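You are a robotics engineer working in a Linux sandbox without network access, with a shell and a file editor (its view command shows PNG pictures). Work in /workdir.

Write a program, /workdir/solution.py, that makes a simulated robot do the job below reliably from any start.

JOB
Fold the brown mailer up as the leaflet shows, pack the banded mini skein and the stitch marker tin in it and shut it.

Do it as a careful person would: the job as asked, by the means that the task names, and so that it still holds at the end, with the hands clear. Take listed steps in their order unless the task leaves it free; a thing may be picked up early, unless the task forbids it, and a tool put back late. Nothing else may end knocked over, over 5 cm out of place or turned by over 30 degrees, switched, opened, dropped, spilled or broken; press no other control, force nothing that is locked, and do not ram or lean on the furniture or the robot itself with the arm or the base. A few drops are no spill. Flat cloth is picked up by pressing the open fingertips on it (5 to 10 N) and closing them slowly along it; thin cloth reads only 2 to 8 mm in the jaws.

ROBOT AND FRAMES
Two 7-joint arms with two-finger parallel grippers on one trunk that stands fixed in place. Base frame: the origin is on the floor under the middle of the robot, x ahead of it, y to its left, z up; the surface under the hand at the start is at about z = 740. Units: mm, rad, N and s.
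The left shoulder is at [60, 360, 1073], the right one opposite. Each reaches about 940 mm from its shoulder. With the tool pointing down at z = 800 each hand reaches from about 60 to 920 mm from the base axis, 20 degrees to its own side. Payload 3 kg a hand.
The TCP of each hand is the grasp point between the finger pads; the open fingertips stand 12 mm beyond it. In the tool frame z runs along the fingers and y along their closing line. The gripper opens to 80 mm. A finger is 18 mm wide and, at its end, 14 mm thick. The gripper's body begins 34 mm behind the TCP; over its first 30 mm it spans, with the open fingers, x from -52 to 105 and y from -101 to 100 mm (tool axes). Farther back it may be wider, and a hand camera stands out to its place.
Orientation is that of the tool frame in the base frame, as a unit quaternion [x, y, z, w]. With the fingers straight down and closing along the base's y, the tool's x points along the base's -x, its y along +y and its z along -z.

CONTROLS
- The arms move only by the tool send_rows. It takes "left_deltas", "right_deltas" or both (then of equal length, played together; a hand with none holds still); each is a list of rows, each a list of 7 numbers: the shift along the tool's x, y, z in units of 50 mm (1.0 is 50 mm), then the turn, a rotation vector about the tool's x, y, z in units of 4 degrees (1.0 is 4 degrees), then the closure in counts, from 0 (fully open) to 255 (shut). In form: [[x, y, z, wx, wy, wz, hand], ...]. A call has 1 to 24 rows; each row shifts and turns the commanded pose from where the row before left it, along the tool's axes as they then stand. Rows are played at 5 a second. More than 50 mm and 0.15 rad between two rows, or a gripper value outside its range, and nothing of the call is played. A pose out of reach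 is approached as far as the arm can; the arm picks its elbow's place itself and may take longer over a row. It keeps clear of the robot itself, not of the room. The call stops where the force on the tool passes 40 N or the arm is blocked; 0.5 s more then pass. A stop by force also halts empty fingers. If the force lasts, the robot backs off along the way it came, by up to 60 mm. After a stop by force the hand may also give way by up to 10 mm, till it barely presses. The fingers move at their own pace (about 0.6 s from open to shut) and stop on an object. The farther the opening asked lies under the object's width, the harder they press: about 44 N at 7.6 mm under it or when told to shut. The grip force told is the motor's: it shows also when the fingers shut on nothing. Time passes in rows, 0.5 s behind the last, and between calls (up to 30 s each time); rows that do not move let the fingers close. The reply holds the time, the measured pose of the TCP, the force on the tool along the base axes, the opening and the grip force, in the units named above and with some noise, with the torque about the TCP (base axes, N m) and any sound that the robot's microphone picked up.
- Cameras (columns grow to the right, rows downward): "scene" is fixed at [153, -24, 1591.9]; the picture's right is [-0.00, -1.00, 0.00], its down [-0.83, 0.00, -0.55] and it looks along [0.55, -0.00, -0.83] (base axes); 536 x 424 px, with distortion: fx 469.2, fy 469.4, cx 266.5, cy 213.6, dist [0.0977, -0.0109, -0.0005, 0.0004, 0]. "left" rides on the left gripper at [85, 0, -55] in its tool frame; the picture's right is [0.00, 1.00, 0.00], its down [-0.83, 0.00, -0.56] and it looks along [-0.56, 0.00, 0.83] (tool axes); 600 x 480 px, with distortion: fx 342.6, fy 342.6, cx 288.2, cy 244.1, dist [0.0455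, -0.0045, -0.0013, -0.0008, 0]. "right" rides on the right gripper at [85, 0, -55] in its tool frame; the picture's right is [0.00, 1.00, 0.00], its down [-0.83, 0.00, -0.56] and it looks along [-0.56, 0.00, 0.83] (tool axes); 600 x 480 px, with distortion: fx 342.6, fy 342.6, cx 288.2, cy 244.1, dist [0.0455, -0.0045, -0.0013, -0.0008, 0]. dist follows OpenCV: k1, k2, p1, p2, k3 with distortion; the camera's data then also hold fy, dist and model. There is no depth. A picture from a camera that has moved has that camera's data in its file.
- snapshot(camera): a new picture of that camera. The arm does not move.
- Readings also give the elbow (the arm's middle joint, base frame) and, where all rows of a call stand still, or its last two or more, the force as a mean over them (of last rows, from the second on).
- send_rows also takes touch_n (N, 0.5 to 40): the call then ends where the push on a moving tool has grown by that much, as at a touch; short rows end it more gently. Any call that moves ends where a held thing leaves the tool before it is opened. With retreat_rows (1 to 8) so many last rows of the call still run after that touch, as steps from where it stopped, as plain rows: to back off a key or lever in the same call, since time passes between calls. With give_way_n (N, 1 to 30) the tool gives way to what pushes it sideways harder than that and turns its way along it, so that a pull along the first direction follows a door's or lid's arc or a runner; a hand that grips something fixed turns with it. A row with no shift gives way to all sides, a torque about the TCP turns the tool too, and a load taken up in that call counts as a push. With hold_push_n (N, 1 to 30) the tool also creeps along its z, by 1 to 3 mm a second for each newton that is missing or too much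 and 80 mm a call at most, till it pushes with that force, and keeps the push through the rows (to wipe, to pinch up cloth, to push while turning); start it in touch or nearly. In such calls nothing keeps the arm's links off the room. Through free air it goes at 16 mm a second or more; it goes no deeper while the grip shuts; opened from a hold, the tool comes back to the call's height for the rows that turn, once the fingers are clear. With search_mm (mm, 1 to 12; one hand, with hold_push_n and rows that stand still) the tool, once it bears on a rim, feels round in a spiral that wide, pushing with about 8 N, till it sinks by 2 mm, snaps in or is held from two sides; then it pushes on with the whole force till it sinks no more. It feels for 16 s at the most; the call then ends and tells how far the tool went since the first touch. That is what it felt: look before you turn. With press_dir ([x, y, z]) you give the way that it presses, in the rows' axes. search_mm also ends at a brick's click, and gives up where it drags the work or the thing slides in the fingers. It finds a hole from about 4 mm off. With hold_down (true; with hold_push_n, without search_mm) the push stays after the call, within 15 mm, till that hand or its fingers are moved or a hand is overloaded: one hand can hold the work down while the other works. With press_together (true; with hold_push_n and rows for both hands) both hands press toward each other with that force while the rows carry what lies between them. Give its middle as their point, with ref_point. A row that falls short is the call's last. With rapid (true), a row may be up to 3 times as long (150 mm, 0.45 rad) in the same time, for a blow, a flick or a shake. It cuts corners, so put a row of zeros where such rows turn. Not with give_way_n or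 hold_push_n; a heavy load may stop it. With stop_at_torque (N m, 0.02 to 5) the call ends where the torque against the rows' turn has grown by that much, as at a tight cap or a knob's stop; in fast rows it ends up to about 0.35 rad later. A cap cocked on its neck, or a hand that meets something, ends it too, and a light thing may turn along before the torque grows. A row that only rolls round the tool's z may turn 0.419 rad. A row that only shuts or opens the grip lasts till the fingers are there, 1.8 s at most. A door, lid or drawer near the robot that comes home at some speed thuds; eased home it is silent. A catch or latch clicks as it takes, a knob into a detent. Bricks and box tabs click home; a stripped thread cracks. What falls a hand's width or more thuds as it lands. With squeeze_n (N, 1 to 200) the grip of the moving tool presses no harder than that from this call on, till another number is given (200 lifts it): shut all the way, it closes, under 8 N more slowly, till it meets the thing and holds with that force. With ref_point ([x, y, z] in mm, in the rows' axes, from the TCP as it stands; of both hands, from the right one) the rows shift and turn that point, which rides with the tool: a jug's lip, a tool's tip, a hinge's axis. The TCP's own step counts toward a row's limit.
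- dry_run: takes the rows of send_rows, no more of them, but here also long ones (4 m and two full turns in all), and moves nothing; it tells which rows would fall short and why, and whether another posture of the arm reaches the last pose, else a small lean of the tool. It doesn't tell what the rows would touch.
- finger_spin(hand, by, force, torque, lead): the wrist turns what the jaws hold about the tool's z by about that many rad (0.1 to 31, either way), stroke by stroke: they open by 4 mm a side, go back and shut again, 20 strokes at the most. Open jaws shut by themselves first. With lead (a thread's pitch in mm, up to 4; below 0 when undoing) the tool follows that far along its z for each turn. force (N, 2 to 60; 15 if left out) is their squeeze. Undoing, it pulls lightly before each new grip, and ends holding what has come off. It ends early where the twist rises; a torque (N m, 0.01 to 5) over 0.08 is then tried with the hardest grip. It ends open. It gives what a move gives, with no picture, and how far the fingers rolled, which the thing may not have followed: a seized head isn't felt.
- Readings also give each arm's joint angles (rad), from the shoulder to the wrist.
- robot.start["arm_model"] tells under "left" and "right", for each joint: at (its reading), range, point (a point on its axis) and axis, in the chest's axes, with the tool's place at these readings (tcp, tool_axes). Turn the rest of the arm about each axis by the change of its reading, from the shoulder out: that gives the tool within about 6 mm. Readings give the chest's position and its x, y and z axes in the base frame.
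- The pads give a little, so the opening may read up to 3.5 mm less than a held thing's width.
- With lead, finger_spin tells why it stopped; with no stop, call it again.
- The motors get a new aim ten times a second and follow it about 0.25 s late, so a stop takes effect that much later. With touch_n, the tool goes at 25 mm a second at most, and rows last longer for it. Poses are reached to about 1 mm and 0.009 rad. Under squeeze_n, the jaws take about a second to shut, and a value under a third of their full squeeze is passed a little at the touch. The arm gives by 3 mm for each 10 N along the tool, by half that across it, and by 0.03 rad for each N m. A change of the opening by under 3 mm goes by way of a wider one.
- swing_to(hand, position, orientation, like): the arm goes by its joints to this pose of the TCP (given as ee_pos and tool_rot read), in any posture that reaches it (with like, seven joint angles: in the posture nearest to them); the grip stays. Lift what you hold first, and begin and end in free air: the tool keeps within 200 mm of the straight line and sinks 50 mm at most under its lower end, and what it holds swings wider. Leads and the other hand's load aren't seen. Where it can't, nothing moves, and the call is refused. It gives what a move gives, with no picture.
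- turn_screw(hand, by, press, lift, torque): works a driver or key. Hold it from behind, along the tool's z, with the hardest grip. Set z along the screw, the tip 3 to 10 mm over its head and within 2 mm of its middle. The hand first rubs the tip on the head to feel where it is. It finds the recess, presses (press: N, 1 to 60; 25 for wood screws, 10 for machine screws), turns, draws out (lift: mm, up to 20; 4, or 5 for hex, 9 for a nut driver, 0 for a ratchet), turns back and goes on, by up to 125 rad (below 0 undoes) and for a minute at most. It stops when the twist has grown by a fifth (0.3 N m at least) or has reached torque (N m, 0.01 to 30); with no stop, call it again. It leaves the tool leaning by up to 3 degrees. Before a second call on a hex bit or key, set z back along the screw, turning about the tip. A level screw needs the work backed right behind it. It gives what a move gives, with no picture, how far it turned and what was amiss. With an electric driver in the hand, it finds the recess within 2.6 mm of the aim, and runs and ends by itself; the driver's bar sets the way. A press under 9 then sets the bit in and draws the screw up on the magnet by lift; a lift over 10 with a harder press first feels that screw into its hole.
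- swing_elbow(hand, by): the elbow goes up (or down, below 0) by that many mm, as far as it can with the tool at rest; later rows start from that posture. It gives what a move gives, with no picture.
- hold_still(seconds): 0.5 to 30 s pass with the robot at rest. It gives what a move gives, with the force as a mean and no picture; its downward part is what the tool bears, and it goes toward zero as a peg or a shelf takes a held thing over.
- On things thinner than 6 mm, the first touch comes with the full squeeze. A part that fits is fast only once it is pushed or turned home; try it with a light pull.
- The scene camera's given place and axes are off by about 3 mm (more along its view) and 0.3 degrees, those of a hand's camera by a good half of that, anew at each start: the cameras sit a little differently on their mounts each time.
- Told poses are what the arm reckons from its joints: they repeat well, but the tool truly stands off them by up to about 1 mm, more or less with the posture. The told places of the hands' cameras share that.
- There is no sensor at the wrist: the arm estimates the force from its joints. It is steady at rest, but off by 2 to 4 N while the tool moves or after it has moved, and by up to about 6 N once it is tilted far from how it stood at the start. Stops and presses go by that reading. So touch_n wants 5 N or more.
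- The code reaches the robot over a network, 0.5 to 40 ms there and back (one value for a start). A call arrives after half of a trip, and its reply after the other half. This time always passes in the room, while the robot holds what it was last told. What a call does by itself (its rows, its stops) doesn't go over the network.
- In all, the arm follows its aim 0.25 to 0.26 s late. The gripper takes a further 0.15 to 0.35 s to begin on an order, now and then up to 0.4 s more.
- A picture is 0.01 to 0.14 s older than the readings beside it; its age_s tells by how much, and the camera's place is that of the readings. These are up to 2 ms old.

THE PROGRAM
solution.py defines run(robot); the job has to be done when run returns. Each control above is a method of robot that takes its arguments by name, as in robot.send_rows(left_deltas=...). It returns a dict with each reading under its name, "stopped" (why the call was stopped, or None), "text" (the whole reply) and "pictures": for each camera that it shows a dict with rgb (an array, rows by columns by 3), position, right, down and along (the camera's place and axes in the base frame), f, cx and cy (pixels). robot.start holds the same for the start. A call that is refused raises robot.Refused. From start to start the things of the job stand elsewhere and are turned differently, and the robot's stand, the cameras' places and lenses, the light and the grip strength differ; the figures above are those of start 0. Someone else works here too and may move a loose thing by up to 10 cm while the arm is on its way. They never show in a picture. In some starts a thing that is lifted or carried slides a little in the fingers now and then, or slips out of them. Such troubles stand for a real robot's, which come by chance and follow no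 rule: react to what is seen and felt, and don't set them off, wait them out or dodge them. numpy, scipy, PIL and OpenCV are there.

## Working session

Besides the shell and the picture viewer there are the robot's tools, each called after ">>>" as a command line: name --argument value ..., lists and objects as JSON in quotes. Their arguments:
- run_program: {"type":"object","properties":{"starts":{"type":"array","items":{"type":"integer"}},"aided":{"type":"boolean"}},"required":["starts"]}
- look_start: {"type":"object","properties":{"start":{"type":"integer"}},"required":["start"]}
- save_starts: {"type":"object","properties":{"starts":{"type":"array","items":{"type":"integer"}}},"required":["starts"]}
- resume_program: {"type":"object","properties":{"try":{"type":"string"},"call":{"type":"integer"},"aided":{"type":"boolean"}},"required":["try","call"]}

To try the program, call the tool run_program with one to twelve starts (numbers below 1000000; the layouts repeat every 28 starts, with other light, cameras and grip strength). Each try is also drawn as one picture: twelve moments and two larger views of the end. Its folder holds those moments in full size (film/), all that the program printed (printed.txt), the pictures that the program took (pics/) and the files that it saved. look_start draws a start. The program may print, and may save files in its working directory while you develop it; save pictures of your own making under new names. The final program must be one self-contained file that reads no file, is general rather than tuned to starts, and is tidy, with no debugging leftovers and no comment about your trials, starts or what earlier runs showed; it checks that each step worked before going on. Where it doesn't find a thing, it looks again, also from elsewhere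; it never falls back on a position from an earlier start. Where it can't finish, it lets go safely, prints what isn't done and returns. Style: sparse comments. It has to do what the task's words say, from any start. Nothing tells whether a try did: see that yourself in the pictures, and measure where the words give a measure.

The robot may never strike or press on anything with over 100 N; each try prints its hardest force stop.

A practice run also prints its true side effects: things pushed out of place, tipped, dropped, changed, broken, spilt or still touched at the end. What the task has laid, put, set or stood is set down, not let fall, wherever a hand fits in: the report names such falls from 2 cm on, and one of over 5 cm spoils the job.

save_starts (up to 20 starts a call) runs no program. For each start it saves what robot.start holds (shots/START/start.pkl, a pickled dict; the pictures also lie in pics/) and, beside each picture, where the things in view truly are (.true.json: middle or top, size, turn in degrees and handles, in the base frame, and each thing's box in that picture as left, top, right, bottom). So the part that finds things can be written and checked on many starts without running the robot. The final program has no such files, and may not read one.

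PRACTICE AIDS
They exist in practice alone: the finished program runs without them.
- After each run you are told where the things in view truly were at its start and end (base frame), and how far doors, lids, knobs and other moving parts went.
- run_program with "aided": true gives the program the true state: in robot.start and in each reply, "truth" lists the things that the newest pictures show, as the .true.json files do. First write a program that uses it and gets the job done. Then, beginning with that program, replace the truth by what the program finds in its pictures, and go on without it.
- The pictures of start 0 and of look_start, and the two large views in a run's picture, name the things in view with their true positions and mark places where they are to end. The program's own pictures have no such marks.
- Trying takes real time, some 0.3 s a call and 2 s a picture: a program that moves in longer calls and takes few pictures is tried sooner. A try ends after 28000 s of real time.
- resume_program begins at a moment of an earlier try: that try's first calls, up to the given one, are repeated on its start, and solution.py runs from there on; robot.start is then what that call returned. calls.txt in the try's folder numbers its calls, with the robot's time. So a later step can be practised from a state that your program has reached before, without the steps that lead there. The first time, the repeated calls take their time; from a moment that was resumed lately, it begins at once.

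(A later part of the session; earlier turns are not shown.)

```bash
cd /workdir; cat dev/pack.py dev/job.py
```

```text
# Choosing how to take the skein and the tin

WIDTH = {'skein': 35, 'tin': 48}
BODY = {'skein': corners((-38, 0, 38), (0,), (-17,)), 'tin': A([(0, 0, -17.)])}
HAND = np.vstack([corners((-20, 20), np.linspace(-102, 102, 7), (-34, -118)),
                  corners((-45, 45), (-45, 45), (-120, -200)), [(-52, 0, -44), (98, 0, -48), (114, 0, -68)]])
FOREARM = A([(0, 0, -55)] + [(105 * cos(t), 105 * sin(t), -35) for t in range(0, 360, 45)])
OPEN_BOX = [((0, 0, 0), (110, 70, 85)), ((0, 75, 110), (165, 50, 65)), ((0, 75, 150), (110, 50, 105))]


def arm_points(h, pose):
    """Points of the fingertips (the first eight), the hand and the forearm."""
    p, R, gap = pose
    fingers = corners((-9, 9), (-gap / 2 - 17, -gap / 2 - 3, gap / 2 + 3, gap / 2 + 17), (TIP,))
    elbow = (wrist(h, pose) + SHOULDER[h]) / 2 + UP * .4 * np.sqrt(over(720 ** 2, stretch(h, pose) ** 2))
    return np.vstack([p + np.vstack([fingers, HAND]) @ R.T] + [q + FOREARM for q in np.linspace(wrist(h, pose), elbow, 7)])


def grips(name, h, packing):
    """Ways to take a thing, as fingertips, rotation and opening in its own frame, each with a cost."""
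    if name == 'tin':
        depth, leans = (8, [0]) if packing else (12, [0, 15, -15, -25, -35])
        return [(.3 * abs(lean), UP * (7 * sin(abs(lean)) - depth), down(heading, lean), 62)
                for lean in leans for heading in range(0, 360, 15)]
    by_an_end = itertools.product((34,), (0, 15, 25, 35), (0, -10, 10), (0, -20, 20, -35, 35))
    holds = [(36, 22, 0, 0)] if packing else [(0, 0, 0, 0), *by_an_end]
    cameras, out = (180,) if packing and h == 'right' else (0, 180), []
    for (off, lean, roll, skew), end, camera in itertools.product(holds, (0, 180), cameras):
        if lean < 25 or not camera:
            gap = 49 + .5 * abs(skew)
            tips = [-off, 0, -14 + 9 * sin(lean) + (gap / 2 + 9) * abs(sin(roll))]
            R = rot('z', end + skew) @ rot('x', roll) @ rot('y', -lean) @ down(camera)
            out.append((.1 * off + .1 * lean + 2 * abs(roll) + .3 * abs(skew), rot('z', end) @ tips, R, gap))
    return out


class Chooser:
    """Chooses how to take the skein or the tin, and where to put it by."""

    def __init__(self, plan, things, used_grips, box):
        self.plan, self.table, self.things, self.used_grips, self.box = plan, plan.table, things, used_grips, box

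    def awkward(self, name, h, pose, box=None):
        points, reach, roll = arm_points(h, pose), stretch(h, pose), abs(twist(h, pose))
        far = max(reach, stretch(h, (pose[0] + UP * (290 if box else 0), pose[1])))
        near = 270 + 100 * over(pose[1][:, 2] @ unit((pose[0] - SHOULDER[h]) * [1, 1, 0]), 0)
        cost = (.02 * abs(reach - 480) + .3 * over(far, 690) + 5 * over(far, 712) + 50 * over(reach, 712)
                + over(near, reach) + .02 * roll + 3 * over(roll, 140)
                + 2 * over(8, self.table.room(points)).max() + .1 * over(SIDE[h] * pose[0][1], 0))
        low = points[points[:, 2] < TABLE + 48] * [1, 1, 0] + UP * TABLE
        cost += 3 * over(20, self.table.room(low)).max()
        cost += 15 * sum(np.linalg.norm(p - pose[0]) < 25 and np.trace(R.T @ pose[1]) > 2.75 for p, R, _ in self.used_grips)
        for other, T in self.things.items():
            if other != name:
                apart = np.linalg.norm(points[:8, None, :2] - T.world(BODY[other])[:, :2], axis=2)
                cost += 3 * over(WIDTH[other] / 2 + 10, apart).max()
        if box:
            local = box.local(points)
            for middle, half in OPEN_BOX:
                cost += 3 * over((A(half) - np.abs(local - middle)).min(1), 0).max()
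        return cost

    def picks(self, name, T, packing=False):
        box = self.box or packing and self.plan.work
        return sorted(((cost + self.awkward(name, h, T.at(*grip), box), h, grip)
                       for h in HANDS for cost, *grip in grips(name, h, packing)), key=lambda c: c[0])

    def clearance(self, name, places):
        """How well the thing would lie out of the way, and on the table, at these places."""
        t, points = self.table, A([T.world(BODY[name]) for T in places])
        gaps = [sample(self.plan.free, t.pixel(points)), t.room(points) + 10, t.margin(points) - 10,
                sample(t.bare, t.pixel(points)) + 10]
        gaps += [np.linalg.norm(points - p, axis=2) - 45
                 for other, T in self.things.items() if other != name for p in T.world(BODY[other])]
        return A(gaps).min(2) - WIDTH[name] / 2

    def badly_placed(self, name):
        T = self.things[name]
        return self.clearance(name, [T])[0, 0] < 10 or self.picks(name, T, True)[0][0] > 30

    def parking(self, name):
        T, (_, h, grip) = self.things[name], self.picks(name, self.things[name])[0]
        spots = grid((550, 50), 560, 16, T.o[2]).reshape(-1, 3)
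        reach = np.linalg.norm((spots - SHOULDER[h])[:, :2], axis=1)
        spots = spots[(self.table.margin(spots) > 30) & (np.abs(reach - 540) < 280)]
        places = [Place(p, yaw) for p in spots for yaw in T.yaw + np.arange(0, 360, 45 if name == 'skein' else 90)]
        gaps = self.clearance(name, places)
        costs = (4 * over(20, gaps.min(0)) + .2 * over(50, gaps).sum(0)
                 + [.05 * np.linalg.norm(P.o - T.o) + .03 * abs(wrap(P.yaw - T.yaw)) for P in places])
        best = np.inf, None
        for i in np.argsort(costs):
            cost = costs[i] + (self.awkward(name, h, places[i].at(*grip), self.box) if costs[i] < best[0] else 0)
            if cost < best[0]:
                later = over(self.picks(name, places[i], True)[0][0], 15)
                best = min(best, (cost + later, places[i]), key=lambda c: c[0])
        return h, grip, best[1]


# The job

ATTEMPTS = 8


class Job:
    def __init__(self, robot):
        self.a, self.cameras = Arms(robot), {h: Camera() for h in HANDS}
        self.mailer = self.plan = self.seen = self.load = self.task = self.aim = None
        self.things, self.mirror, self.let_in, self.lid_home, self.used_grips = {}, 1, set(), False, []

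    @property
    def M(self):
        return self.mailer.place()

    def chooser(self, box=None):
        return Chooser(self.plan, self.things, self.used_grips, box)

    def views(self, *hands, zoom=1):
        return [View(*self.a.snapshot(h), self.cameras[h], zoom) for h in hands or HANDS]

    def overview(self):
        """Yields ever more pictures of the table from high above."""
        a, shots = self.a, []
        for stops in ([(690, 80, 250), (410, 115, 285)], [(560, 320, 240), (560, -180, 240)]):
            for x, y, apart in stops:
                between = Place([x, self.mirror * y, TABLE], 0)
                a.travel({h: between.at([0, -SIDE[h] * apart, 380], down(180, -11), 80) for h in HANDS}, 280)
                shots += [(h, a.snapshot(h)) for h in HANDS]
            for h in () if self.plan else HANDS:
                self.cameras[h].white = colour_cast([s[0]['rgb'] for k, s in shots if k == h])
            yield [View(*s, self.cameras[h]) for h, s in shots]

    def survey(self):
        for views in self.overview():
            self.mailer, self.things = find_blank(views), {name: T for name in WIDTH if (T := find_thing(name, views))}
            if self.mailer and len(self.things) == 2:
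                break
        else:
            raise Trouble('the flat mailer, the skein or the tin is not in sight')
        middle = self.M.world(grid(PIVOT, 70, 7, 3))
        for camera in self.cameras.values():
            seen = np.concatenate([v.sample(v.tan, middle)[v.sample(v.clear, middle) > .99]
                                   for v in views if v.camera is camera])
            camera.card *= np.median(seen) / .14 if len(seen) > 20 else 1
        self.plan = Plan(Table(views, self.mailer, self.things), self.M, (1, -1) if self.mirror > 0 else (1,))
        if self.plan.work.side < 0:
            self.a, self.mirror = Arms(Mirrored(self.a.robot, self.a.last)), -1
            self.cameras = {OTHER[h]: camera for h, camera in self.cameras.items()}
            self.survey()

    def stand_by(self, *hands, outward=10):
        ahead = {h: Place([*SHOULDER[h][:2], TABLE], -outward * SIDE[h]) for h in hands}
        self.a.stand({h: ahead[h].at([380, 0, 290], down(-140 * SIDE[h])) for h in hands}, 280)

    def search(self, name):
        """Looks for a thing that has gone astray; tells whether it lies outside the box."""
        found = next(filter(None, (find_thing(name, views) for views in self.overview())), None)
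        if found and (np.abs(self.M.local(found.o)[:2]) < [95, 56]).all():
            self.let_in.add(name)
        elif found:
            self.things[name] = found
        self.look()
        return name in self.things

    def take(self, name, h, grip, height):
        a, T, (tips, R, gap) = self.a, self.things.pop(name), grip
        self.stand_by(OTHER[h], outward=50)
        self.used_grips.append(T.at(tips, R))
        a.travel({h: T.at(tips + [0, 0, 55 + 160 * over(0, R[2, 0])], R, 80)}, height)
        seen = find_thing(name, self.views(h), T.o, 150)
        if not seen:
            raise Trouble('the %s is no longer there' % name)
        seen = Place(seen.o, T.yaw + (name == 'skein') * wrap(2 * (seen.yaw - T.yaw)) / 2)
        if np.linalg.norm(seen.o - T.o) > 15 or abs(seen.yaw - T.yaw) > 15:
            self.things[name] = seen
            raise Trouble('the %s was moved' % name)
        a.move(h, seen.at(tips + [0, 0, 30], R, gap))
        if a.move(h, seen.at(tips, R), step=3, touch_n=9):
            raise Trouble('the fingers met something beside the %s' % name)
        a.move(h, *[seen.at(tips - [0, 0, 14 * abs(R[2, 1])], R, 0)] * 7, squeeze_n=20)
        if astray(name, self.views(h, zoom=.4)[0], seen, tips, R) > (20 if name == 'skein' else 10):
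            raise Trouble('the %s is not gripped where it should be' % name)
        self.load = name, h, a.aim[h]
        a.shift(h, UP * 15, step=8, carry=True)
        self.check_load()

    def check_load(self):
        name, h, _ = self.load
        if not WIDTH[name] * (.2 if name == 'skein' else .85) < self.a.width(h) < WIDTH[name] + 8:
            self.load = None
            raise Trouble('the %s is not in the fingers' % name)

    def set_down(self, p, R, height, spare=20, nudge=0):
        a, (name, h, _) = self.a, self.load
        a.travel({h: (p + UP * 25, R, None)}, height, step=25, carry=True)
        self.check_load()
        a.move(h, (p, R, None), step=3, touch_n=9, carry=True)
        self.load = None
        if np.any(nudge):
            a.shift(h, nudge + UP, step=3)
        a.jaws(h, 0, squeeze_n=1)
        a.jaws(h, WIDTH[name] + spare, squeeze_n=200)
        a.leave(h, (a.aim[h][0] + UP * 25, R, None))

    def headroom(self, h, goal):
        """How high to carry a thing, so that it passes over the box and the wings of its standing lid."""
        way = np.abs(self.M.local(np.linspace(self.a.aim[h][0], goal, 30))[:, :2] - [0, 70])
        zones = [(200, 160)] + [(270, 70)] * (self.load[0] == 'skein')
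        return 300 if any((way < half).all(1).any() for half in zones) else 160

    def put_by(self, name, box=None):
        h, grip, spot = self.chooser(box).parking(name)
        self.take(name, h, grip, 270 if box else 130)
        self.set_down(*spot.at(*grip)[:2], 270 if box else 42)
        self.things[name] = spot

    def slide(self, way):
        """Cages the flat blank between both hands and slides it as far as they reach; returns the rest of the way."""
        a, (n, pair) = self.a, best_stroke(way)
        if n < 2:
            raise Trouble('the blank is out of reach')

        def cage(*stops, **opts):
            return a.play({h: [notch(W, pair[h], clear, floor[h] + z) for W, clear, z in stops] for h in HANDS}, **opts)
        self.stand_by(*HANDS)
        a.travel({h: notch(way[0], pair[h], 8, 40) for h in HANDS}, 130)
        seen = self.mailer.fit(self.views(zoom=.4), dict(x=5, y=5, yaw=2))
        M, floor = seen.place(), dict.fromkeys(HANDS, 0)
        if seen.share < .6 or np.linalg.norm(M.o - way[0].o) > 15:
            raise Trouble('the blank is not where it was')
        cage((M, 8, 32), (M, 8, 8), step=10)
        cage((M, 8, 4), step=2)
        floor = {h: a.feel_table(h) for h in HANDS}
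        cage((M, 8, 1), step=.6)
        cage((M, 1.5, 1), step=3)
        for i in range(1, n, 6):
            if cage(*[(W, 1.5, 1) for W in way[i:min(i + 6, n)]], step=20, touch_n=20):
                n = 1 + np.argmin([sum(np.linalg.norm(notch(W, pair[h], 1.5, 1)[0] - a.pose(h)[0]) for h in HANDS)
                                   for W in way[:n]])
                a.aim = {h: a.pose(h) for h in HANDS}
                break
            for h in HANDS:
                a.sync(h)
        cage((way[n - 1], 8, 5), (way[n - 1], 8, 60))
        self.mailer = self.mailer.but(pose_of(way[n - 1]))
        return way[n - 1:]

    def bring(self):
        """Clears the way and slides the blank to where the hands reach all round it."""
        self.survey()
        for name in WIDTH:
            if self.chooser().badly_placed(name):
                self.put_by(name)
        way = self.plan.way
        for _ in range(8):
            if len(way) > 1:
                way = self.slide(way)
        self.look()
        if np.linalg.norm(self.M.o - way[-1].o) > 15 or abs(wrap(self.M.yaw - way[-1].yaw)) > 6:
            raise Trouble('the blank did not follow the hands')
        for spot, heading in (([190, 150, 230], 65), ([190, 40 + over(410, self.M.o[0]), 150], -65)):
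            self.a.travel({h: drawn_in(h, self.M.of(h).at(spot, down(heading), 80)) for h in HANDS})
            self.seen += self.views()
        self.mailer = calibrate(self.mailer, self.seen)

    def look(self, aim=(), hands=HANDS):
        """Looks at the mailer from the side; aim holds what the last moves should have made of it."""
        a, M = self.a, self.M

        def post(h, turn):
            sides = np.arange(np.interp(M.o[0], [380, 500], [25, -20]), 61, 5) + turn
            posts = [M.of(h).at([200 * cos(side), 200 * sin(side), 270 + turn], down(side, 15), 80) for side in sides]
            return drawn_in(h, next((p for p in posts if stretch(h, p) > 265), posts[-1]))
        for turn, stray in ((0, 1), (25, 3), (12, 6)):
            a.stand({h: post(h, turn) for h in hands})
            self.seen = self.views(*hands)
            found = self.mailer.follow(self.seen, dict(aim), stray)
            if found.share > .6:
                self.mailer = found
                return
        raise Trouble('the mailer cannot be made out in the pictures')

    def share_inside(self, name, spot, half):
        points = self.M.world(grid(spot, half, 2, 20))
        within = np.abs(self.M.local(points)[..., 1]) < 50
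        return max(np.mean(TINT[name](v.sample(v.rgb, points)) * within) for v in self.seen)

    def packed(self, name):
        if self.share_inside(name, (0, 0), 80) > .01:
            return True
        return name not in self.things and not self.search(name) and name in self.let_in

    def start_walls(self):
        Folder(self.a).start_walls(self.M, self.mailer['front'], self.mailer['tuck'])

    def walls(self):
        f, raised = Folder(self.a), self.mailer['back'] > 30
        if raised:
            f.prop_front(self.M)
        else:
            f.fold_front(self.M)
            f.pull_back(self.M, self.mailer.place_of('tuck'))
        f.fold_back(self.M, 95 if raised else 156)

    def ears(self, h):
        f, M = Folder(self.a), self.plan.work
        f.hold_front(OTHER[h], self.M, M)
        self.mailer = self.mailer.but(pose_of(M))
        f.fold_ears(h, M)
        f.drop_front(OTHER[h], M)

    def start_sides(self):
        Folder(self.a).start_sides(self.M, {h: self.mailer[h + ' inner'] for h in HANDS})

    def side(self):
        """Locks one more side; one that has sprung open waits until the other holds the back wall up."""
        f, M, m = Folder(self.a), self.plan.work, self.mailer
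        sprung = {h: m[h + ' outer'] > 30 and m[h + ' top'] + m[h + ' inner'] > 65
                  for h in HANDS[::-1] if h not in self.locked}
        h = min(sprung, key=sprung.get)
        if sprung[h] and not self.locked:
            raise Trouble('both sides have sprung open')
        self.aim = dict.fromkeys(('back', h + ' outer', h + ' top', h + ' inner'), 90)
        f.hold_front(OTHER[h], self.M, M, 45)
        self.mailer = m.but(pose_of(M))
        if m[h + ' outer'] < 30:
            f.raise_side(h, M, self.mailer.place_of(h + ' inner'))
        f.roll_side(h, M, not self.locked, m['lid'], sprung[h])
        self.mailer = self.mailer.but({h + ' ' + part: 90 for part in ('outer', 'top', 'inner', 'front ear', 'back ear')})

    @property
    def locked(self):
        return [h for h in HANDS if self.mailer[h + ' outer'] > 75]

    def pack(self, name):
        self.plan.shrink_to(self.M)
        if name not in self.things and not self.search(name):
            raise Trouble('the %s is not in sight' % name)
        a, M = self.a, self.M
        if self.chooser(M).picks(name, self.things[name], True)[0][0] > 30:
            self.put_by(name, M)
        _, h, (tips, R, gap) = self.chooser(M).picks(name, self.things[name], True)[0]
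        if name == 'skein':
            ahead = R[0, 0] * tips[0] < 0
            end, hold = h if ahead else OTHER[h], rot('x', 40) @ rot('y', 9) @ down(-22 if ahead else 158)
            spot, above, back = [-5, 13, 70], [-5, -7, 155], 0
        else:
            # The tin is pushed back, since the tuck flap needs the strip along the front wall.
            end, hold = min(HANDS, key=lambda k: self.share_inside('skein', (SIDE[k] * 65, 0), 40)), tilted(-12)
            spot, above, back = [39, -22, 17], [39, -18, 107], 14
        self.take(name, h, (tips, R, gap), 270)
        beside, level = M.of(h).world([205, -20, 175]), down(heading_of(M.of(end).at(spot, hold)[1]))
        a.travel({h: (beside, level, None)}, self.headroom(h, beside), step=25, carry=True)
        self.look(hands=[OTHER[h]])
        self.stand_by(OTHER[h])
        self.check_load()
        M, N = self.M.of(end), self.M.of(h)
        p, R, _ = M.at(spot, hold)
        way = [(N.world([140, -70, 195]), level, None)] if name == 'skein' else []
        if way and h == 'right':
            # The near arm's wrist has to swing outward on the way, or it ends at its stop.
            way.append((N.world([0, -60, 200]), N.R @ rot('x', 20) @ rot('y', -35) @ N.R.T @ level, None))
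        way.append(M.at(above, hold))
        a.move(h, *way, (p + UP * 25, R, None), step=20, carry=True)
        self.let_in.add(name)
        self.set_down(p, R, 0, 6, M.R @ [0, back, 0])
        a.move(h, *way[::-1], (N.world([170, -90, 280]), level, None))
        a.settle(h)

    @property
    def lid(self):
        return self.mailer['lid'] + self.mailer['back'] - 90

    def crease(self):
        Closer(self.a).crease(self.M, self.lid, self.mailer['tuck'])

    def lower(self):
        Closer(self.a).lower(self.M, self.lid, self.mailer['left wing'])

    def shut(self):
        tucked = self.lid > 58 and self.mailer['tuck'] > 75
        if self.lid > 42 and not tucked:
            Closer(self.a).reopen(self.M, self.lid, self.mailer['tuck'])
            self.look({'lid': 30})
        self.lid_home = Closer(self.a).tuck_in(self.M, tucked)

    def let_go(self):
        """Sets down what is carried, opens both hands and lifts them clear."""
        a = self.a
        a.aim = {h: a.pose(h) for h in HANDS}
        if self.load:
            with suppress(Trouble):
                self.check_load()
                _, h, (p, R) = self.load
                self.set_down(p, R, self.headroom(h, p))
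        self.load = None
        for h in HANDS:
            with suppress(Trouble):
                a.jaws(h, min(a.width(h) + 24, 80), squeeze_n=200)
                a.shift(h, -10 * a.aim[h][1][:, 2])
                a.jaws(h, 80)
        for h in HANDS * 2:
            p, R = a.aim[h]
            if p[2] < TABLE + 270:
                p = p - 70 * R[:, 2]
                with suppress(Trouble):
                    a.leave(h, (p, R, None), (A([*p[:2], TABLE + 290]), R, None), step=15)

    def tried(self, action):
        try:
            action()
            return True
        except Trouble as trouble:
            print('Hitch:', trouble)
            self.let_go()
            return False

    def steps(self):
        """Yields what is to be done, how, the crease angles that it should leave, and the test of it."""
        def past(angle, *creases):
            return lambda: all(self.mailer[c] > angle for c in creases)
        ears = {h: (h + ' front ear', h + ' back ear') for h in HANDS}
        yield 'lifting the front and back', self.start_walls, {'front': 20, 'tuck': 20}, past(LIFTED, 'front', 'tuck')
        yield ('folding the front and back', self.walls,
               {'front': 89, 'back': 80, 'lid': -8, 'tuck': 15, **dict.fromkeys(sum(ears.values(), ()), -13)},
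               past(68, 'front', 'back'))
        for h in HANDS[::-1]:
            yield ('folding the ears in', partial(self.ears, h), {'back': 70, **dict(zip(ears[h], (93, 84)))},
                   past(68, *ears[h]))
        yield ('lifting the sides', self.start_sides, {'left inner': 17, 'right inner': 17},
               past(LIFTED, 'left inner', 'right inner'))
        yield 'locking the first side', self.side, {}, lambda: self.locked
        yield 'locking the second side', self.side, {}, lambda: len(self.locked) == 2
        for name in WIDTH:
            yield 'packing the ' + name, partial(self.pack, name), {}, partial(self.packed, name)
        yield ('creasing the flaps of the lid', self.crease, {'tuck': 56, 'right wing': 92},
               lambda: self.mailer['tuck'] > 42 and self.mailer['right wing'] > 75)
        yield ('lowering the lid', self.lower, {'lid': 32, 'left wing': 92},
               lambda: self.lid > 15 and self.mailer['left wing'] > 75)
        yield 'shutting the lid', self.shut, {'lid': 94, 'tuck': 86}, lambda: self.lid_home and self.lid > 85

    def work(self):
        self.task = 'laying the blank out'
        if not any(self.tried(self.bring) for _ in range(ATTEMPTS)):
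            raise Trouble('it failed %d times' % ATTEMPTS)
        for self.task, action, self.aim, done in self.steps():
            for _ in range(ATTEMPTS):
                self.tried(action)
                self.look(self.aim)
                if done():
                    break
            else:
                raise Trouble('it failed %d times' % ATTEMPTS)


def run(robot):
    job = Job(robot)
    try:
        job.work()
        print('The mailer is folded, packed and shut.')
    except Exception as trouble:
        job.let_go()
        print('Not done: %s and all that follows it (%s).' % (job.task, trouble))
```

```bash
cd /workdir; cat dev/dbg.py | head -70; cat dev/mk.sh; ls runs/105_start294927; awk '/STEP 7/,/STEP 8/' runs/105_start294927/log.txt | grep -v DRIFT | cut -c1-200 | head -50
```

```text
import builtins, traceback, pickle
np.set_printoptions(precision=1, suppress=True, linewidth=200)
SHORT = {'front wall': 'F', 'back wall': 'B', 'lid': 'lid', 'tuck flap': 'tuck', 'left front ear': 'lfe', 'left back ear': 'lbe', 'right front ear': 'rfe', 'right back ear': 'rbe', 'left outer wall': 'lo', 'left wall top': 'lt', 'left inner wall': 'li', 'right outer wall': 'ro', 'right wall top': 'rt', 'right inner wall': 'ri', 'left lid wing': 'lw', 'right lid wing': 'rw'}
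TRUE = {}
FLIP = [1]

def print(*a, f='log.txt', **k):
    with open(f, 'a') as fh:
        builtins.print(*a, file=fh, **k)

def angles(T, old={}):
    s = ''
    for k, v in SHORT.items():
        t = T.get('brown mailer ' + k)
        if t and abs(t['now'] - old.get(v, 0)) > 1.5:
            old[v] = t['now']; s += '%s=%.0f ' % (v, t['now'])
    for k, v in (('brown mailer', 'M'), ('banded mini skein', 'S'), ('stitch marker tin', 'T')):
        m = T.get(k)
        if m and np.abs(A([*m['centre'], m.get('yaw', 999), m.get('tilt', 99)]) - old.get(v, 0)).max() > 1.5:
            old[v] = [*m['centre'], m.get('yaw', 999), m.get('tilt', 99)]; s += '|%s %d %d %d y%d t%d' % (v, *old[v])
    return s

def true_place(r=None, k='brown mailer'):
    m = TRUE[k]
    return Place([m['centre'][0], m['centre'][1] * FLIP[0], 740], m['yaw'] if FLIP[0] > 0 else wrap(180 - m['yaw']))

def true_state():
    M = true_place()
    s = dict(x=M.o[0], y=M.o[1], z=740., yaw=M.yaw)
    for k in SHORT:
        if 'brown mailer ' + k in TRUE:
            n = k.replace(' wall', '').replace(' flap', '').replace('lid wing', 'wing')
            if FLIP[0] < 0 and n.split()[0] in HANDS: n = OTHER[n.split()[0]] + n[n.index(' '):]
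            s[n] = TRUE['brown mailer ' + k]['now']
    return s

class Spy:
    def __init__(self, robot, n=0):
        self._r = robot; self.start = robot.start; self.Refused = robot.Refused; self.n = n; self.M = None
        TRUE.update({t['name']: t for t in robot.start.get('truth', [])})
    def __getattr__(self, name):
        def call(**k):
            r = getattr(self._r, name)(**k)
            if name == 'dry_run': return r
            self.n += 1
            T = {t['name']: t for t in r.get('truth', [])}; TRUE.update({k: {**TRUE.get(k, {}), **t} for k, t in T.items()})
            st = [f for f in traceback.extract_stack()[:-1] if f.name not in ('play', 'move', 'shift', 'jaws', 'wait', 'leave', 'travel', '<lambda>', 'both', 'pinch')][-1]
            M = Place([*TRUE['brown mailer']['centre'][:2], 740], TRUE['brown mailer']['yaw']) if 'brown mailer' in TRUE else self.M() if self.M else Place([0, 0, 740], 0)
            s = ''
            for h in HANDS:
                if h + '_deltas' in k:
                    p = A(r[h + '_ee_pos']) + Rot.from_quat(r[h + '_tool_rot']).as_matrix()[:, 2] * TIP
                    F = A(r[h + '_wrist_force']) @ M.R
                    s += ' %s(%.0f %.0f %.1f)%sw%.1f' % (h[0], *M.local(p), 'F(%.0f %.0f %.0f)' % tuple(F) if np.linalg.norm(F) > 6 else '', r[h + '_width'])
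            odd = [l[:130] for l in r['text'].split('\n') if not l.startswith(('left_', 'right_', 'chest', 'time', 'left joints', 'right joints', 'stops so')) and name not in ('snapshot', 'swing_to')]
            odd = ['touch' if 'as much as' in l else l for l in odd]
            s += ' ' + angles(T) + ' ' + ' '.join(odd)
            if s.strip(): print('%d %.0fs %s%s' % (self.n, r.get('time', 0), st.name if name != 'snapshot' else 'pic', s))
            with open('trace.pkl', 'ab') as fh:
                pickle.dump((self.n, name, {a: b for a, b in r.items() if a != 'pictures'}), fh)
            return r
        return call
cd /workdir/dev; cat base.py dbg.py view.py model.py fold.py lid.py scene.py plan.py pack.py job.py e5.py > ../solution.py
python3 - "$@" <<'P' >> ../solution.py
import sys,zlib,base64
a=sys.argv[1:]+['']*4
print('STATE = %r'%(base64.b64encode(zlib.compress(open('/workdir/runs/%s/state%s.pkl'%(a[0],a[1]),'rb').read())) if a[0] else None))
print('LAST =',a[2] or 99); print('REDO =',a[3] or 0)
P
python3 -m py_compile ../solution.py; python3 -m pyflakes ../solution.py 2>/dev/null | grep -v redefinition
astray.pkl
calls.txt
film
film.png
log.txt
looks.pkl
pics
printed.txt
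solution.py
state0.pkl
state1.pkl
state10.pkl
state11.pkl
state2.pkl
state3.pkl
state4.pkl
state5.pkl
state6.pkl
state7.pkl
state8.pkl
state9.pkl
trace.pkl
STEP 7 packing the skein after call 244
245 480s stand r(304 -652 290.3)w79.7  
247 485s take l(487 257 121.7)w79.9  
249 487s take l(496 256 35.9)w49.0  
250 489s take l(497 257 5.7)w49.0  
251 493s take l(497 257 5.7)w15.6  
ASTRAY skein 3
253 494s take l(496 257 21.2)w15.6  
254 499s pack l(511 55 163.1)w15.6  
255 502s stand r(410 -327 270.3)w79.7  
LOOK  x 503 y -150 yaw -97
258 506s stand r(434 -426 289.9)w79.7  
260 511s pack l(517 -148 95.7)w15.6  
261 512s set_down l(517 -147 95.4)w15.6  
262 514s set_down l(517 -147 70.4)w15.6  
263 515s set_down l(517 -147 70.2)w22.8  
264 516s set_down l(517 -147 70.1)w41.3  
265 517s set_down l(517 -147 95.5)w41.3  
266 520s pack l(437 30 267.3)w41.3  
268 523s stand l(460 45 269.8)w79.9 r(411 -328 270.4)w79.7  
LOOK  x 503 y -150 yaw -98
STEP 8 packing the tin after call 272
```

```bash
cd /workdir; cat dev/pk11.py; cat dev/pk10.py; cat dev/clr.py; grep -n "def tilted" -A6 dev/fold.py
```

```text
import os; os.environ['OMP_NUM_THREADS']='1'
src=open('/workdir/dev/pk3.py').read().split('def cons')[0]
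exec(src)
def cons(v,lid,ymin):
    off,lean,hd,ax,ay,x,y,z=v
    R=rot('x',ax)@rot('y',ay)@down(hd); t=A([x,y,z])
    P=H@R.T+t; L=(P-[0,54,68.5])@rot('x',lid)
    c=[(-1.5-L[:,1]).min()-2]
    Q=(RIM-t)@R*[1,1,-1]
    c+=[sdf(Q,[p[0][0],p[1][0],p[2][0]],[p[0][1],p[1][1],p[2][1]]).min()-2 for p in parts]
    F=A([[sx*9,sy*(w+14),0] for sx in(-1,1) for sy in (-1,1)])@R.T+t
    c+=[50-np.abs(F[:,1]).max(),82-np.abs(F[:,0]).max()]
    S=((SK+[0,0,12]-[off,0,10+9*abs(sin(lean))-7])@down(0,lean))@R.T+t
    c+=[S[:,2].min()-8-3,52.5-8-2-S[:,1].max(),S[:,1].min()-8-ymin,79-8-np.abs(S[:,0]).max()]
    ax_=S[4]-S[0]; ang=np.degrees(np.arctan2(ax_[1],ax_[0]))
    m=S.mean(0)
    return A(c),m,(round(ang),round(S[:,2].min()-11),round(np.degrees(np.arcsin(R[2,1]))),round(np.degrees(np.arcsin(abs(ax_[2])/94))),S[:,0].min().round()-8,S[:,0].max().round()+8)
rng=np.random.default_rng(int(sys.argv[2])); ymin=float(sys.argv[1]); lid=float(sys.argv[3])
print('now',cons([-36,-22,-22,40,9,-5,13,70],lid,ymin))

res=[]
for k in range(10):
    v=[36,rng.uniform(0,20),rng.uniform(-70,-40),rng.uniform(0,15),rng.uniform(-10,10),rng.uniform(-30,0),-20,35]
    r=minimize(lambda v:cons(v,lid,ymin)[1][2],v,method='SLSQP',bounds=[(0,40),(-10,25),(-100,100),(-10,60),(-50,50),(-80,80),(-50,50),(10,100)],constraints=dict(type='ineq',fun=lambda v:cons(v,lid,ymin)[0]),options=dict(maxiter=60,eps=1e-2))
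    c,m,ang=cons(r.x,lid,ymin)
    print(round(c.min(),1),c.argmin(),r.x,m,ang)
import os; os.environ['OMP_NUM_THREADS']='1'
src=open('/workdir/dev/pk3.py').read().split('def cons')[0]
exec(src)
def cons(v,lid,ymin):
    off,lean,hd,ax,ay,x,y,z=v
    R=rot('x',ax)@rot('y',ay)@down(hd); t=A([x,y,z])
    P=H@R.T+t; L=(P-[0,54,68.5])@rot('x',lid)
    c=[(-1.5-L[:,1]).min()-2]
    Q=(RIM-t)@R*[1,1,-1]
    c+=[sdf(Q,[p[0][0],p[1][0],p[2][0]],[p[0][1],p[1][1],p[2][1]]).min()-2 for p in parts]
    F=A([[sx*9,sy*(w+14),0] for sx in(-1,1) for sy in (-1,1)])@R.T+t
    c+=[50-np.abs(F[:,1]).max(),82-np.abs(F[:,0]).max()]
    S=((SK+[0,0,12]-[off,0,10+9*abs(sin(lean))-7])@down(0,lean))@R.T+t
    c+=[S[:,2].min()-8-3,52.5-8-2-S[:,1].max(),S[:,1].min()-8-ymin,79-8-np.abs(S[:,0]).max()]
    ax_=S[4]-S[0]; ang=np.degrees(np.arctan2(ax_[1],ax_[0]))
    m=S.mean(0)
    return A(c),m,(round(ang),round(S[:,2].min()-11),round(np.degrees(np.arcsin(R[2,1]))),round(np.degrees(np.arcsin(abs(ax_[2])/94))),S[:,0].min().round()-8,S[:,0].max().round()+8)
rng=np.random.default_rng(int(sys.argv[2])); ymin=float(sys.argv[1]); lid=-4
print('now',cons([-36,-22,-22,40,9,-5,13,70],lid,ymin))
for sgn in (-1,1):
  res=[]
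  for k in range(6):
    v=[36*sgn,10*sgn,rng.uniform(-90,0) if k%2 else rng.uniform(0,60),rng.uniform(10,30),rng.uniform(-20,20),rng.uniform(-50,50),-10,55]
    r=minimize(lambda v:cons(v,lid,ymin)[1][2],v,method='SLSQP',bounds=[sorted((0,38*sgn)),sorted((0,25*sgn)),(-100,100),(-10,60),(-50,50),(-80,80),(-50,50),(10,100)],constraints=dict(type='ineq',fun=lambda v:cons(v,lid,ymin)[0]),options=dict(maxiter=60,eps=1e-2))
    c,m,ang=cons(r.x,lid,ymin)
    if c.min()>-.7: res.append((r.fun,r.x,m,ang))
  for r in sorted(res,key=lambda r:r[0])[:3]: print(ymin,sgn,r[1],r[2],r[3])
import os; os.environ['OMP_NUM_THREADS']='1'; os.environ['OPENBLAS_NUM_THREADS']='1'
from sv import *
import kin
def board(Lf,P):
    q=Lf.local(P)-[0,-96.5,0]; u=A([0,.5,.866])
    near=np.clip(q@u,0,306)[:,None]*u+np.clip(q[:,:1],-210,210)*[1,0,0]
    return np.linalg.norm(q-near,axis=1)
def gap(Lf,B):
    d=board(Lf,B[:,:3])-B[:,3]; return d.min(),d.argmin()
def sweeps(flat,M):
    r=kin.Fake(); a=Arms(r); c=Closer(a); out={}
    def home(M):
        az=np.interp(M.o[0],[380,500],[25,-20])
        for h in HANDS:
            p,R,_=M.of(h).at([200*cos(az),200*sin(az),270],down(az,15)); a.aim[h]=(p,R); a.note(r.swing_to(h,p,Rot.from_matrix(R).as_quat(),kin.HOME[h]))
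        r.log=[]
    def rep(name): out[name]=np.vstack([q['balls'] for q in r.log]); r.log=[]
    if flat:
        home(flat); c.start_walls(flat,0,0); rep('start')
        home(flat); c.fold_front(flat); c.pull_back(flat,flat); rep('pull')
        c.fold_back(flat,156); rep('back')
    if M:
        home(M); c.crease(M,-10,15); home(M); c.lower(M,-10,0); rep('crease')
        home(M); c.tuck_in(M,False); rep('tuck')
        for h in HANDS:
            home(M); c.hold_front(h,M,M); c.fold_ears(OTHER[h],M); rep('ears'+h[0])
        home(M); c.hold_front('left',M,M,45); c.raise_side('right',M,M); c.roll_side('right',M,True,-8,False); rep('side')
    return out
if __name__=='__main__':
    if sys.argv[1]=='x':
        print(gap(Place([792,218,740],-91),kin.balls('left',A([-0.03, 0.998, 0.286, 1.187, 0.15, 2.042, -1.161]))))
        print(gap(Place([843,5,740],-90),kin.balls('right',A(trace('079_start769362')[81]['right_joint angles']))))
    else:
      S=all_surveys()
      for st in map(int,sys.argv[1:]):
        V,m,th,Lf,k=S[st]; p=Plan(Table(V,m,th),m.place(),(1,))
        print(st,'flat',p.flat.o[:2],p.flat.yaw,'work',p.work.o[:2],' '.join('%s %.0f(%d)'%(n,gap(Lf,B)[0],gap(Lf,B)[1]%32) for n,B in sweeps(p.flat,p.work).items() if gap(Lf,B)[0]<50),'blank %.0f'%min(board(Lf,W.world(OUTLINE)).min() for W in p.way),flush=True)
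11:def tilted(deg):
12-    return rot('y', deg) @ down(270)
13-
14-
15-class Folder:
16-    def __init__(self, arms):
17-        self.a = arms
```

```bash
cd /workdir/dev; sed -n 1,25p pk3.py | cut -c1-220; (timeout 200 python3 pk11.py -46 1 -4 & timeout 200 python3 pk10.py -46 2; wait) 2>&1 | cut -c1-220
```

```text
import os; os.environ['OMP_NUM_THREADS']='1'
exec(open('/workdir/dev/base.py').read())
import sys
from scipy.optimize import minimize
np.set_printoptions(precision=1,suppress=True)
def boxpts(x,y,h,d=7):
    g=[np.linspace(a,b,int(abs(b-a)/d)+2) for a,b in (x,y,h)]
    P=A(list(itertools.product(*g))); on=sum((np.isclose(P[:,i],s[0])|np.isclose(P[:,i],s[1]))*1 for i,s in enumerate((x,y,h)))
    return P[on>=2]*[1,1,-1]
w=21
parts=[((-9,9),(w,w+15),(0,16)),((-10,10),(w,w+21),(16,31)),((-10,10),(w,w+26),(31,46))]
parts+=[(a,(-b[1],-b[0]),c) for a,b,c in parts]+[((-20,20),(-102,102),(46,130)),((-52,-20),(-16,16),(56,93)),((76,114),(-15,15),(60,90)),((-45,45),(-45,45),(120,250))]
H=np.vstack([boxpts(*p,d=3) for p in parts])
def sdf(P,lo,hi):
    q=np.maximum(A(lo)-P,P-A(hi)); return np.linalg.norm(np.maximum(q,0),axis=1)+np.minimum(q.max(1),0)
RIM=np.vstack([np.linspace([-85,-52.5,69],[85,-52.5,69],60),np.linspace([-85,52.5,69],[85,52.5,69],60),np.linspace([85,-52,70],[85,52,70],40),np.linspace([-85,-52,70],[-85,52,70],40),np.linspace([95,-52,70],[95,52,70],40
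RIM=np.vstack([RIM-[0,0,d] for d in (0,10,20,35,50)])
SK=A([[sx*47,sy*9,sz*4] for sx in(-1,1) for sy in(-1,1) for sz in (-1,1)],float)
def cons(v,lid):
    off,lean,hd,ax,ay,x,y,z=v
    R=rot('x',ax)@rot('y',ay)@down(hd); t=A([x,y,z])
    P=H@R.T+t; L=(P-[0,54,68.5])@rot('x',lid)
    c=[(-1.5-L[:,1]).min()-3]
    Q=(RIM-t)@R*[1,1,-1]
    c+=[sdf(Q,[p[0][0],p[1][0],p[2][0]],[p[0][1],p[1][1],p[2][1]]).min()-3 for p in parts]
now (array([-6.5, 24.7, 10.7,  1.5, 20.8, 36.3, 51.1,  2. , 45. ,  1.1, 70.7,
        9.1, 55.8,  4.4, 19. , 37.3,  2.4]), array([26.2, 11.4, 51.3]), (4, 4, -33, 38, np.float64(-24.0), np.float64(77.0)))
-0.0 7 [  0.  -10.  -64.5  22.6  10.9   2.3   6.1  38.1] [ 4.2  2.3 44.2] (-62, 3, 0, 35, np.float64(-31.0), np.float64(39.0))
-0.0 7 [  0.  -10.  -66.   23.   13.7 -34.1   6.1  36.5] [-31.9   2.3  42.5] (-64, 0, 2, 36, np.float64(-65.0), np.float64(2.0))
-15.9 15 [ 18.   13.3 -52.5  -4.8  28.9  57.8 -27.   95.3] [ 48.9 -11.2 101.9] (-51, 82, 26, 1, np.float64(4.0), np.float64(94.0))
-34.4 0 [ 10.4  -7.4 -95.9  48.7  50.   61.1  36.   16.6] [68.7 38.2 26.9] (-104, -26, 36, 48, np.float64(44.0), np.float64(93.0))
-34.1 14 [  7.3  11.3 -80.4  24.8 -18.7  38.8  24.   26.1] [35.7 29.7 34.1] (-85, 7, -21, 11, np.float64(14.0), np.float64(58.0))
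-0.7 0 [  8.5  23.7 -44.1  28.6   7.9 -17.3  -2.7  59.5] [-24.2   2.3  65. ] (-45, 46, -15, 2, np.float64(-72.0), np.float64(24.0))
-0.0 7 [  0.  -10.  -66.   23.   13.7 -28.3   6.1  36.5] [-26.1   2.2  42.5] (-64, 0, 2, 36, np.float64(-60.0), np.float64(7.0))
-0.0 0 [ 33.2  25.  -62.8  -8.  -39.2 -21.2 -23.9  78.9] [-26.7   2.3  58.5] (-86, 8, -30, 44, np.float64(-46.0), np.float64(-7.0))
-0.0 7 [  0.  -10.  -64.5  22.6  10.9  10.9   6.1  38.1] [12.8  2.3 44.1] (-62, 3, 0, 35, np.float64(-22.0), np.float64(48.0))
-0.0 0 [ 40.   25.    5.3  40.5 -47.9 -36.3 -12.8  91.2] [-52.9   8.3  61.1] (-62, 7, -37, 51, np.float64(-79.0), np.float64(-27.0))
now (array([-6.5, 24.7, 10.7,  1.5, 20.8, 36.3, 51.1,  2. , 45. ,  1.1, 70.7,
        9.1, 55.8,  4.4, 19. , 37.3,  2.4]), array([26.2, 11.4, 51.3]), (4, 4, -33, 38, np.float64(-24.0), np.float64(77.0)))
-46.0 -1 [-34.8 -12.7 -41.3  34.6   0.    3.3   8.1  57.4] [ 30.  -10.7  43.4] (-29, 0, -25, 33, np.float64(-19.0), np.float64(79.0))
-46.0 -1 [-19.4 -16.1 -46.6  30.2   0.   18.6   5.   51.6] [32.7 -8.2 44.8] (-35, 0, -20, 36, np.float64(-14.0), np.float64(79.0))
-46.0 -1 [-19.3 -25.   52.7  36.9 -36.8 -40.5 -12.5  67.5] [-28.8  -2.7  80.4] (40, 46, 1, 25, np.float64(-76.0), np.float64(19.0))
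-46.0 1 [38.  12.1 40.3 35.3 -0.  14.7  8.6 58.4] [-14.8 -11.2  43.1] (28, 0, -26, 32, np.float64(-64.0), np.float64(35.0))
-46.0 1 [ 22.8  15.5  45.4  31.2   0.2 -15.2   5.8  53.1] [-31.8  -8.8  44.6] (34, 0, -21, 36, np.float64(-79.0), np.float64(15.0))
-46.0 1 [ 38.   13.   36.9  34.1 -10.4  -0.1  -0.7  65.6] [-30.2 -15.7  46.5] (21, 0, -21, 39, np.float64(-79.0), np.float64(19.0))
```

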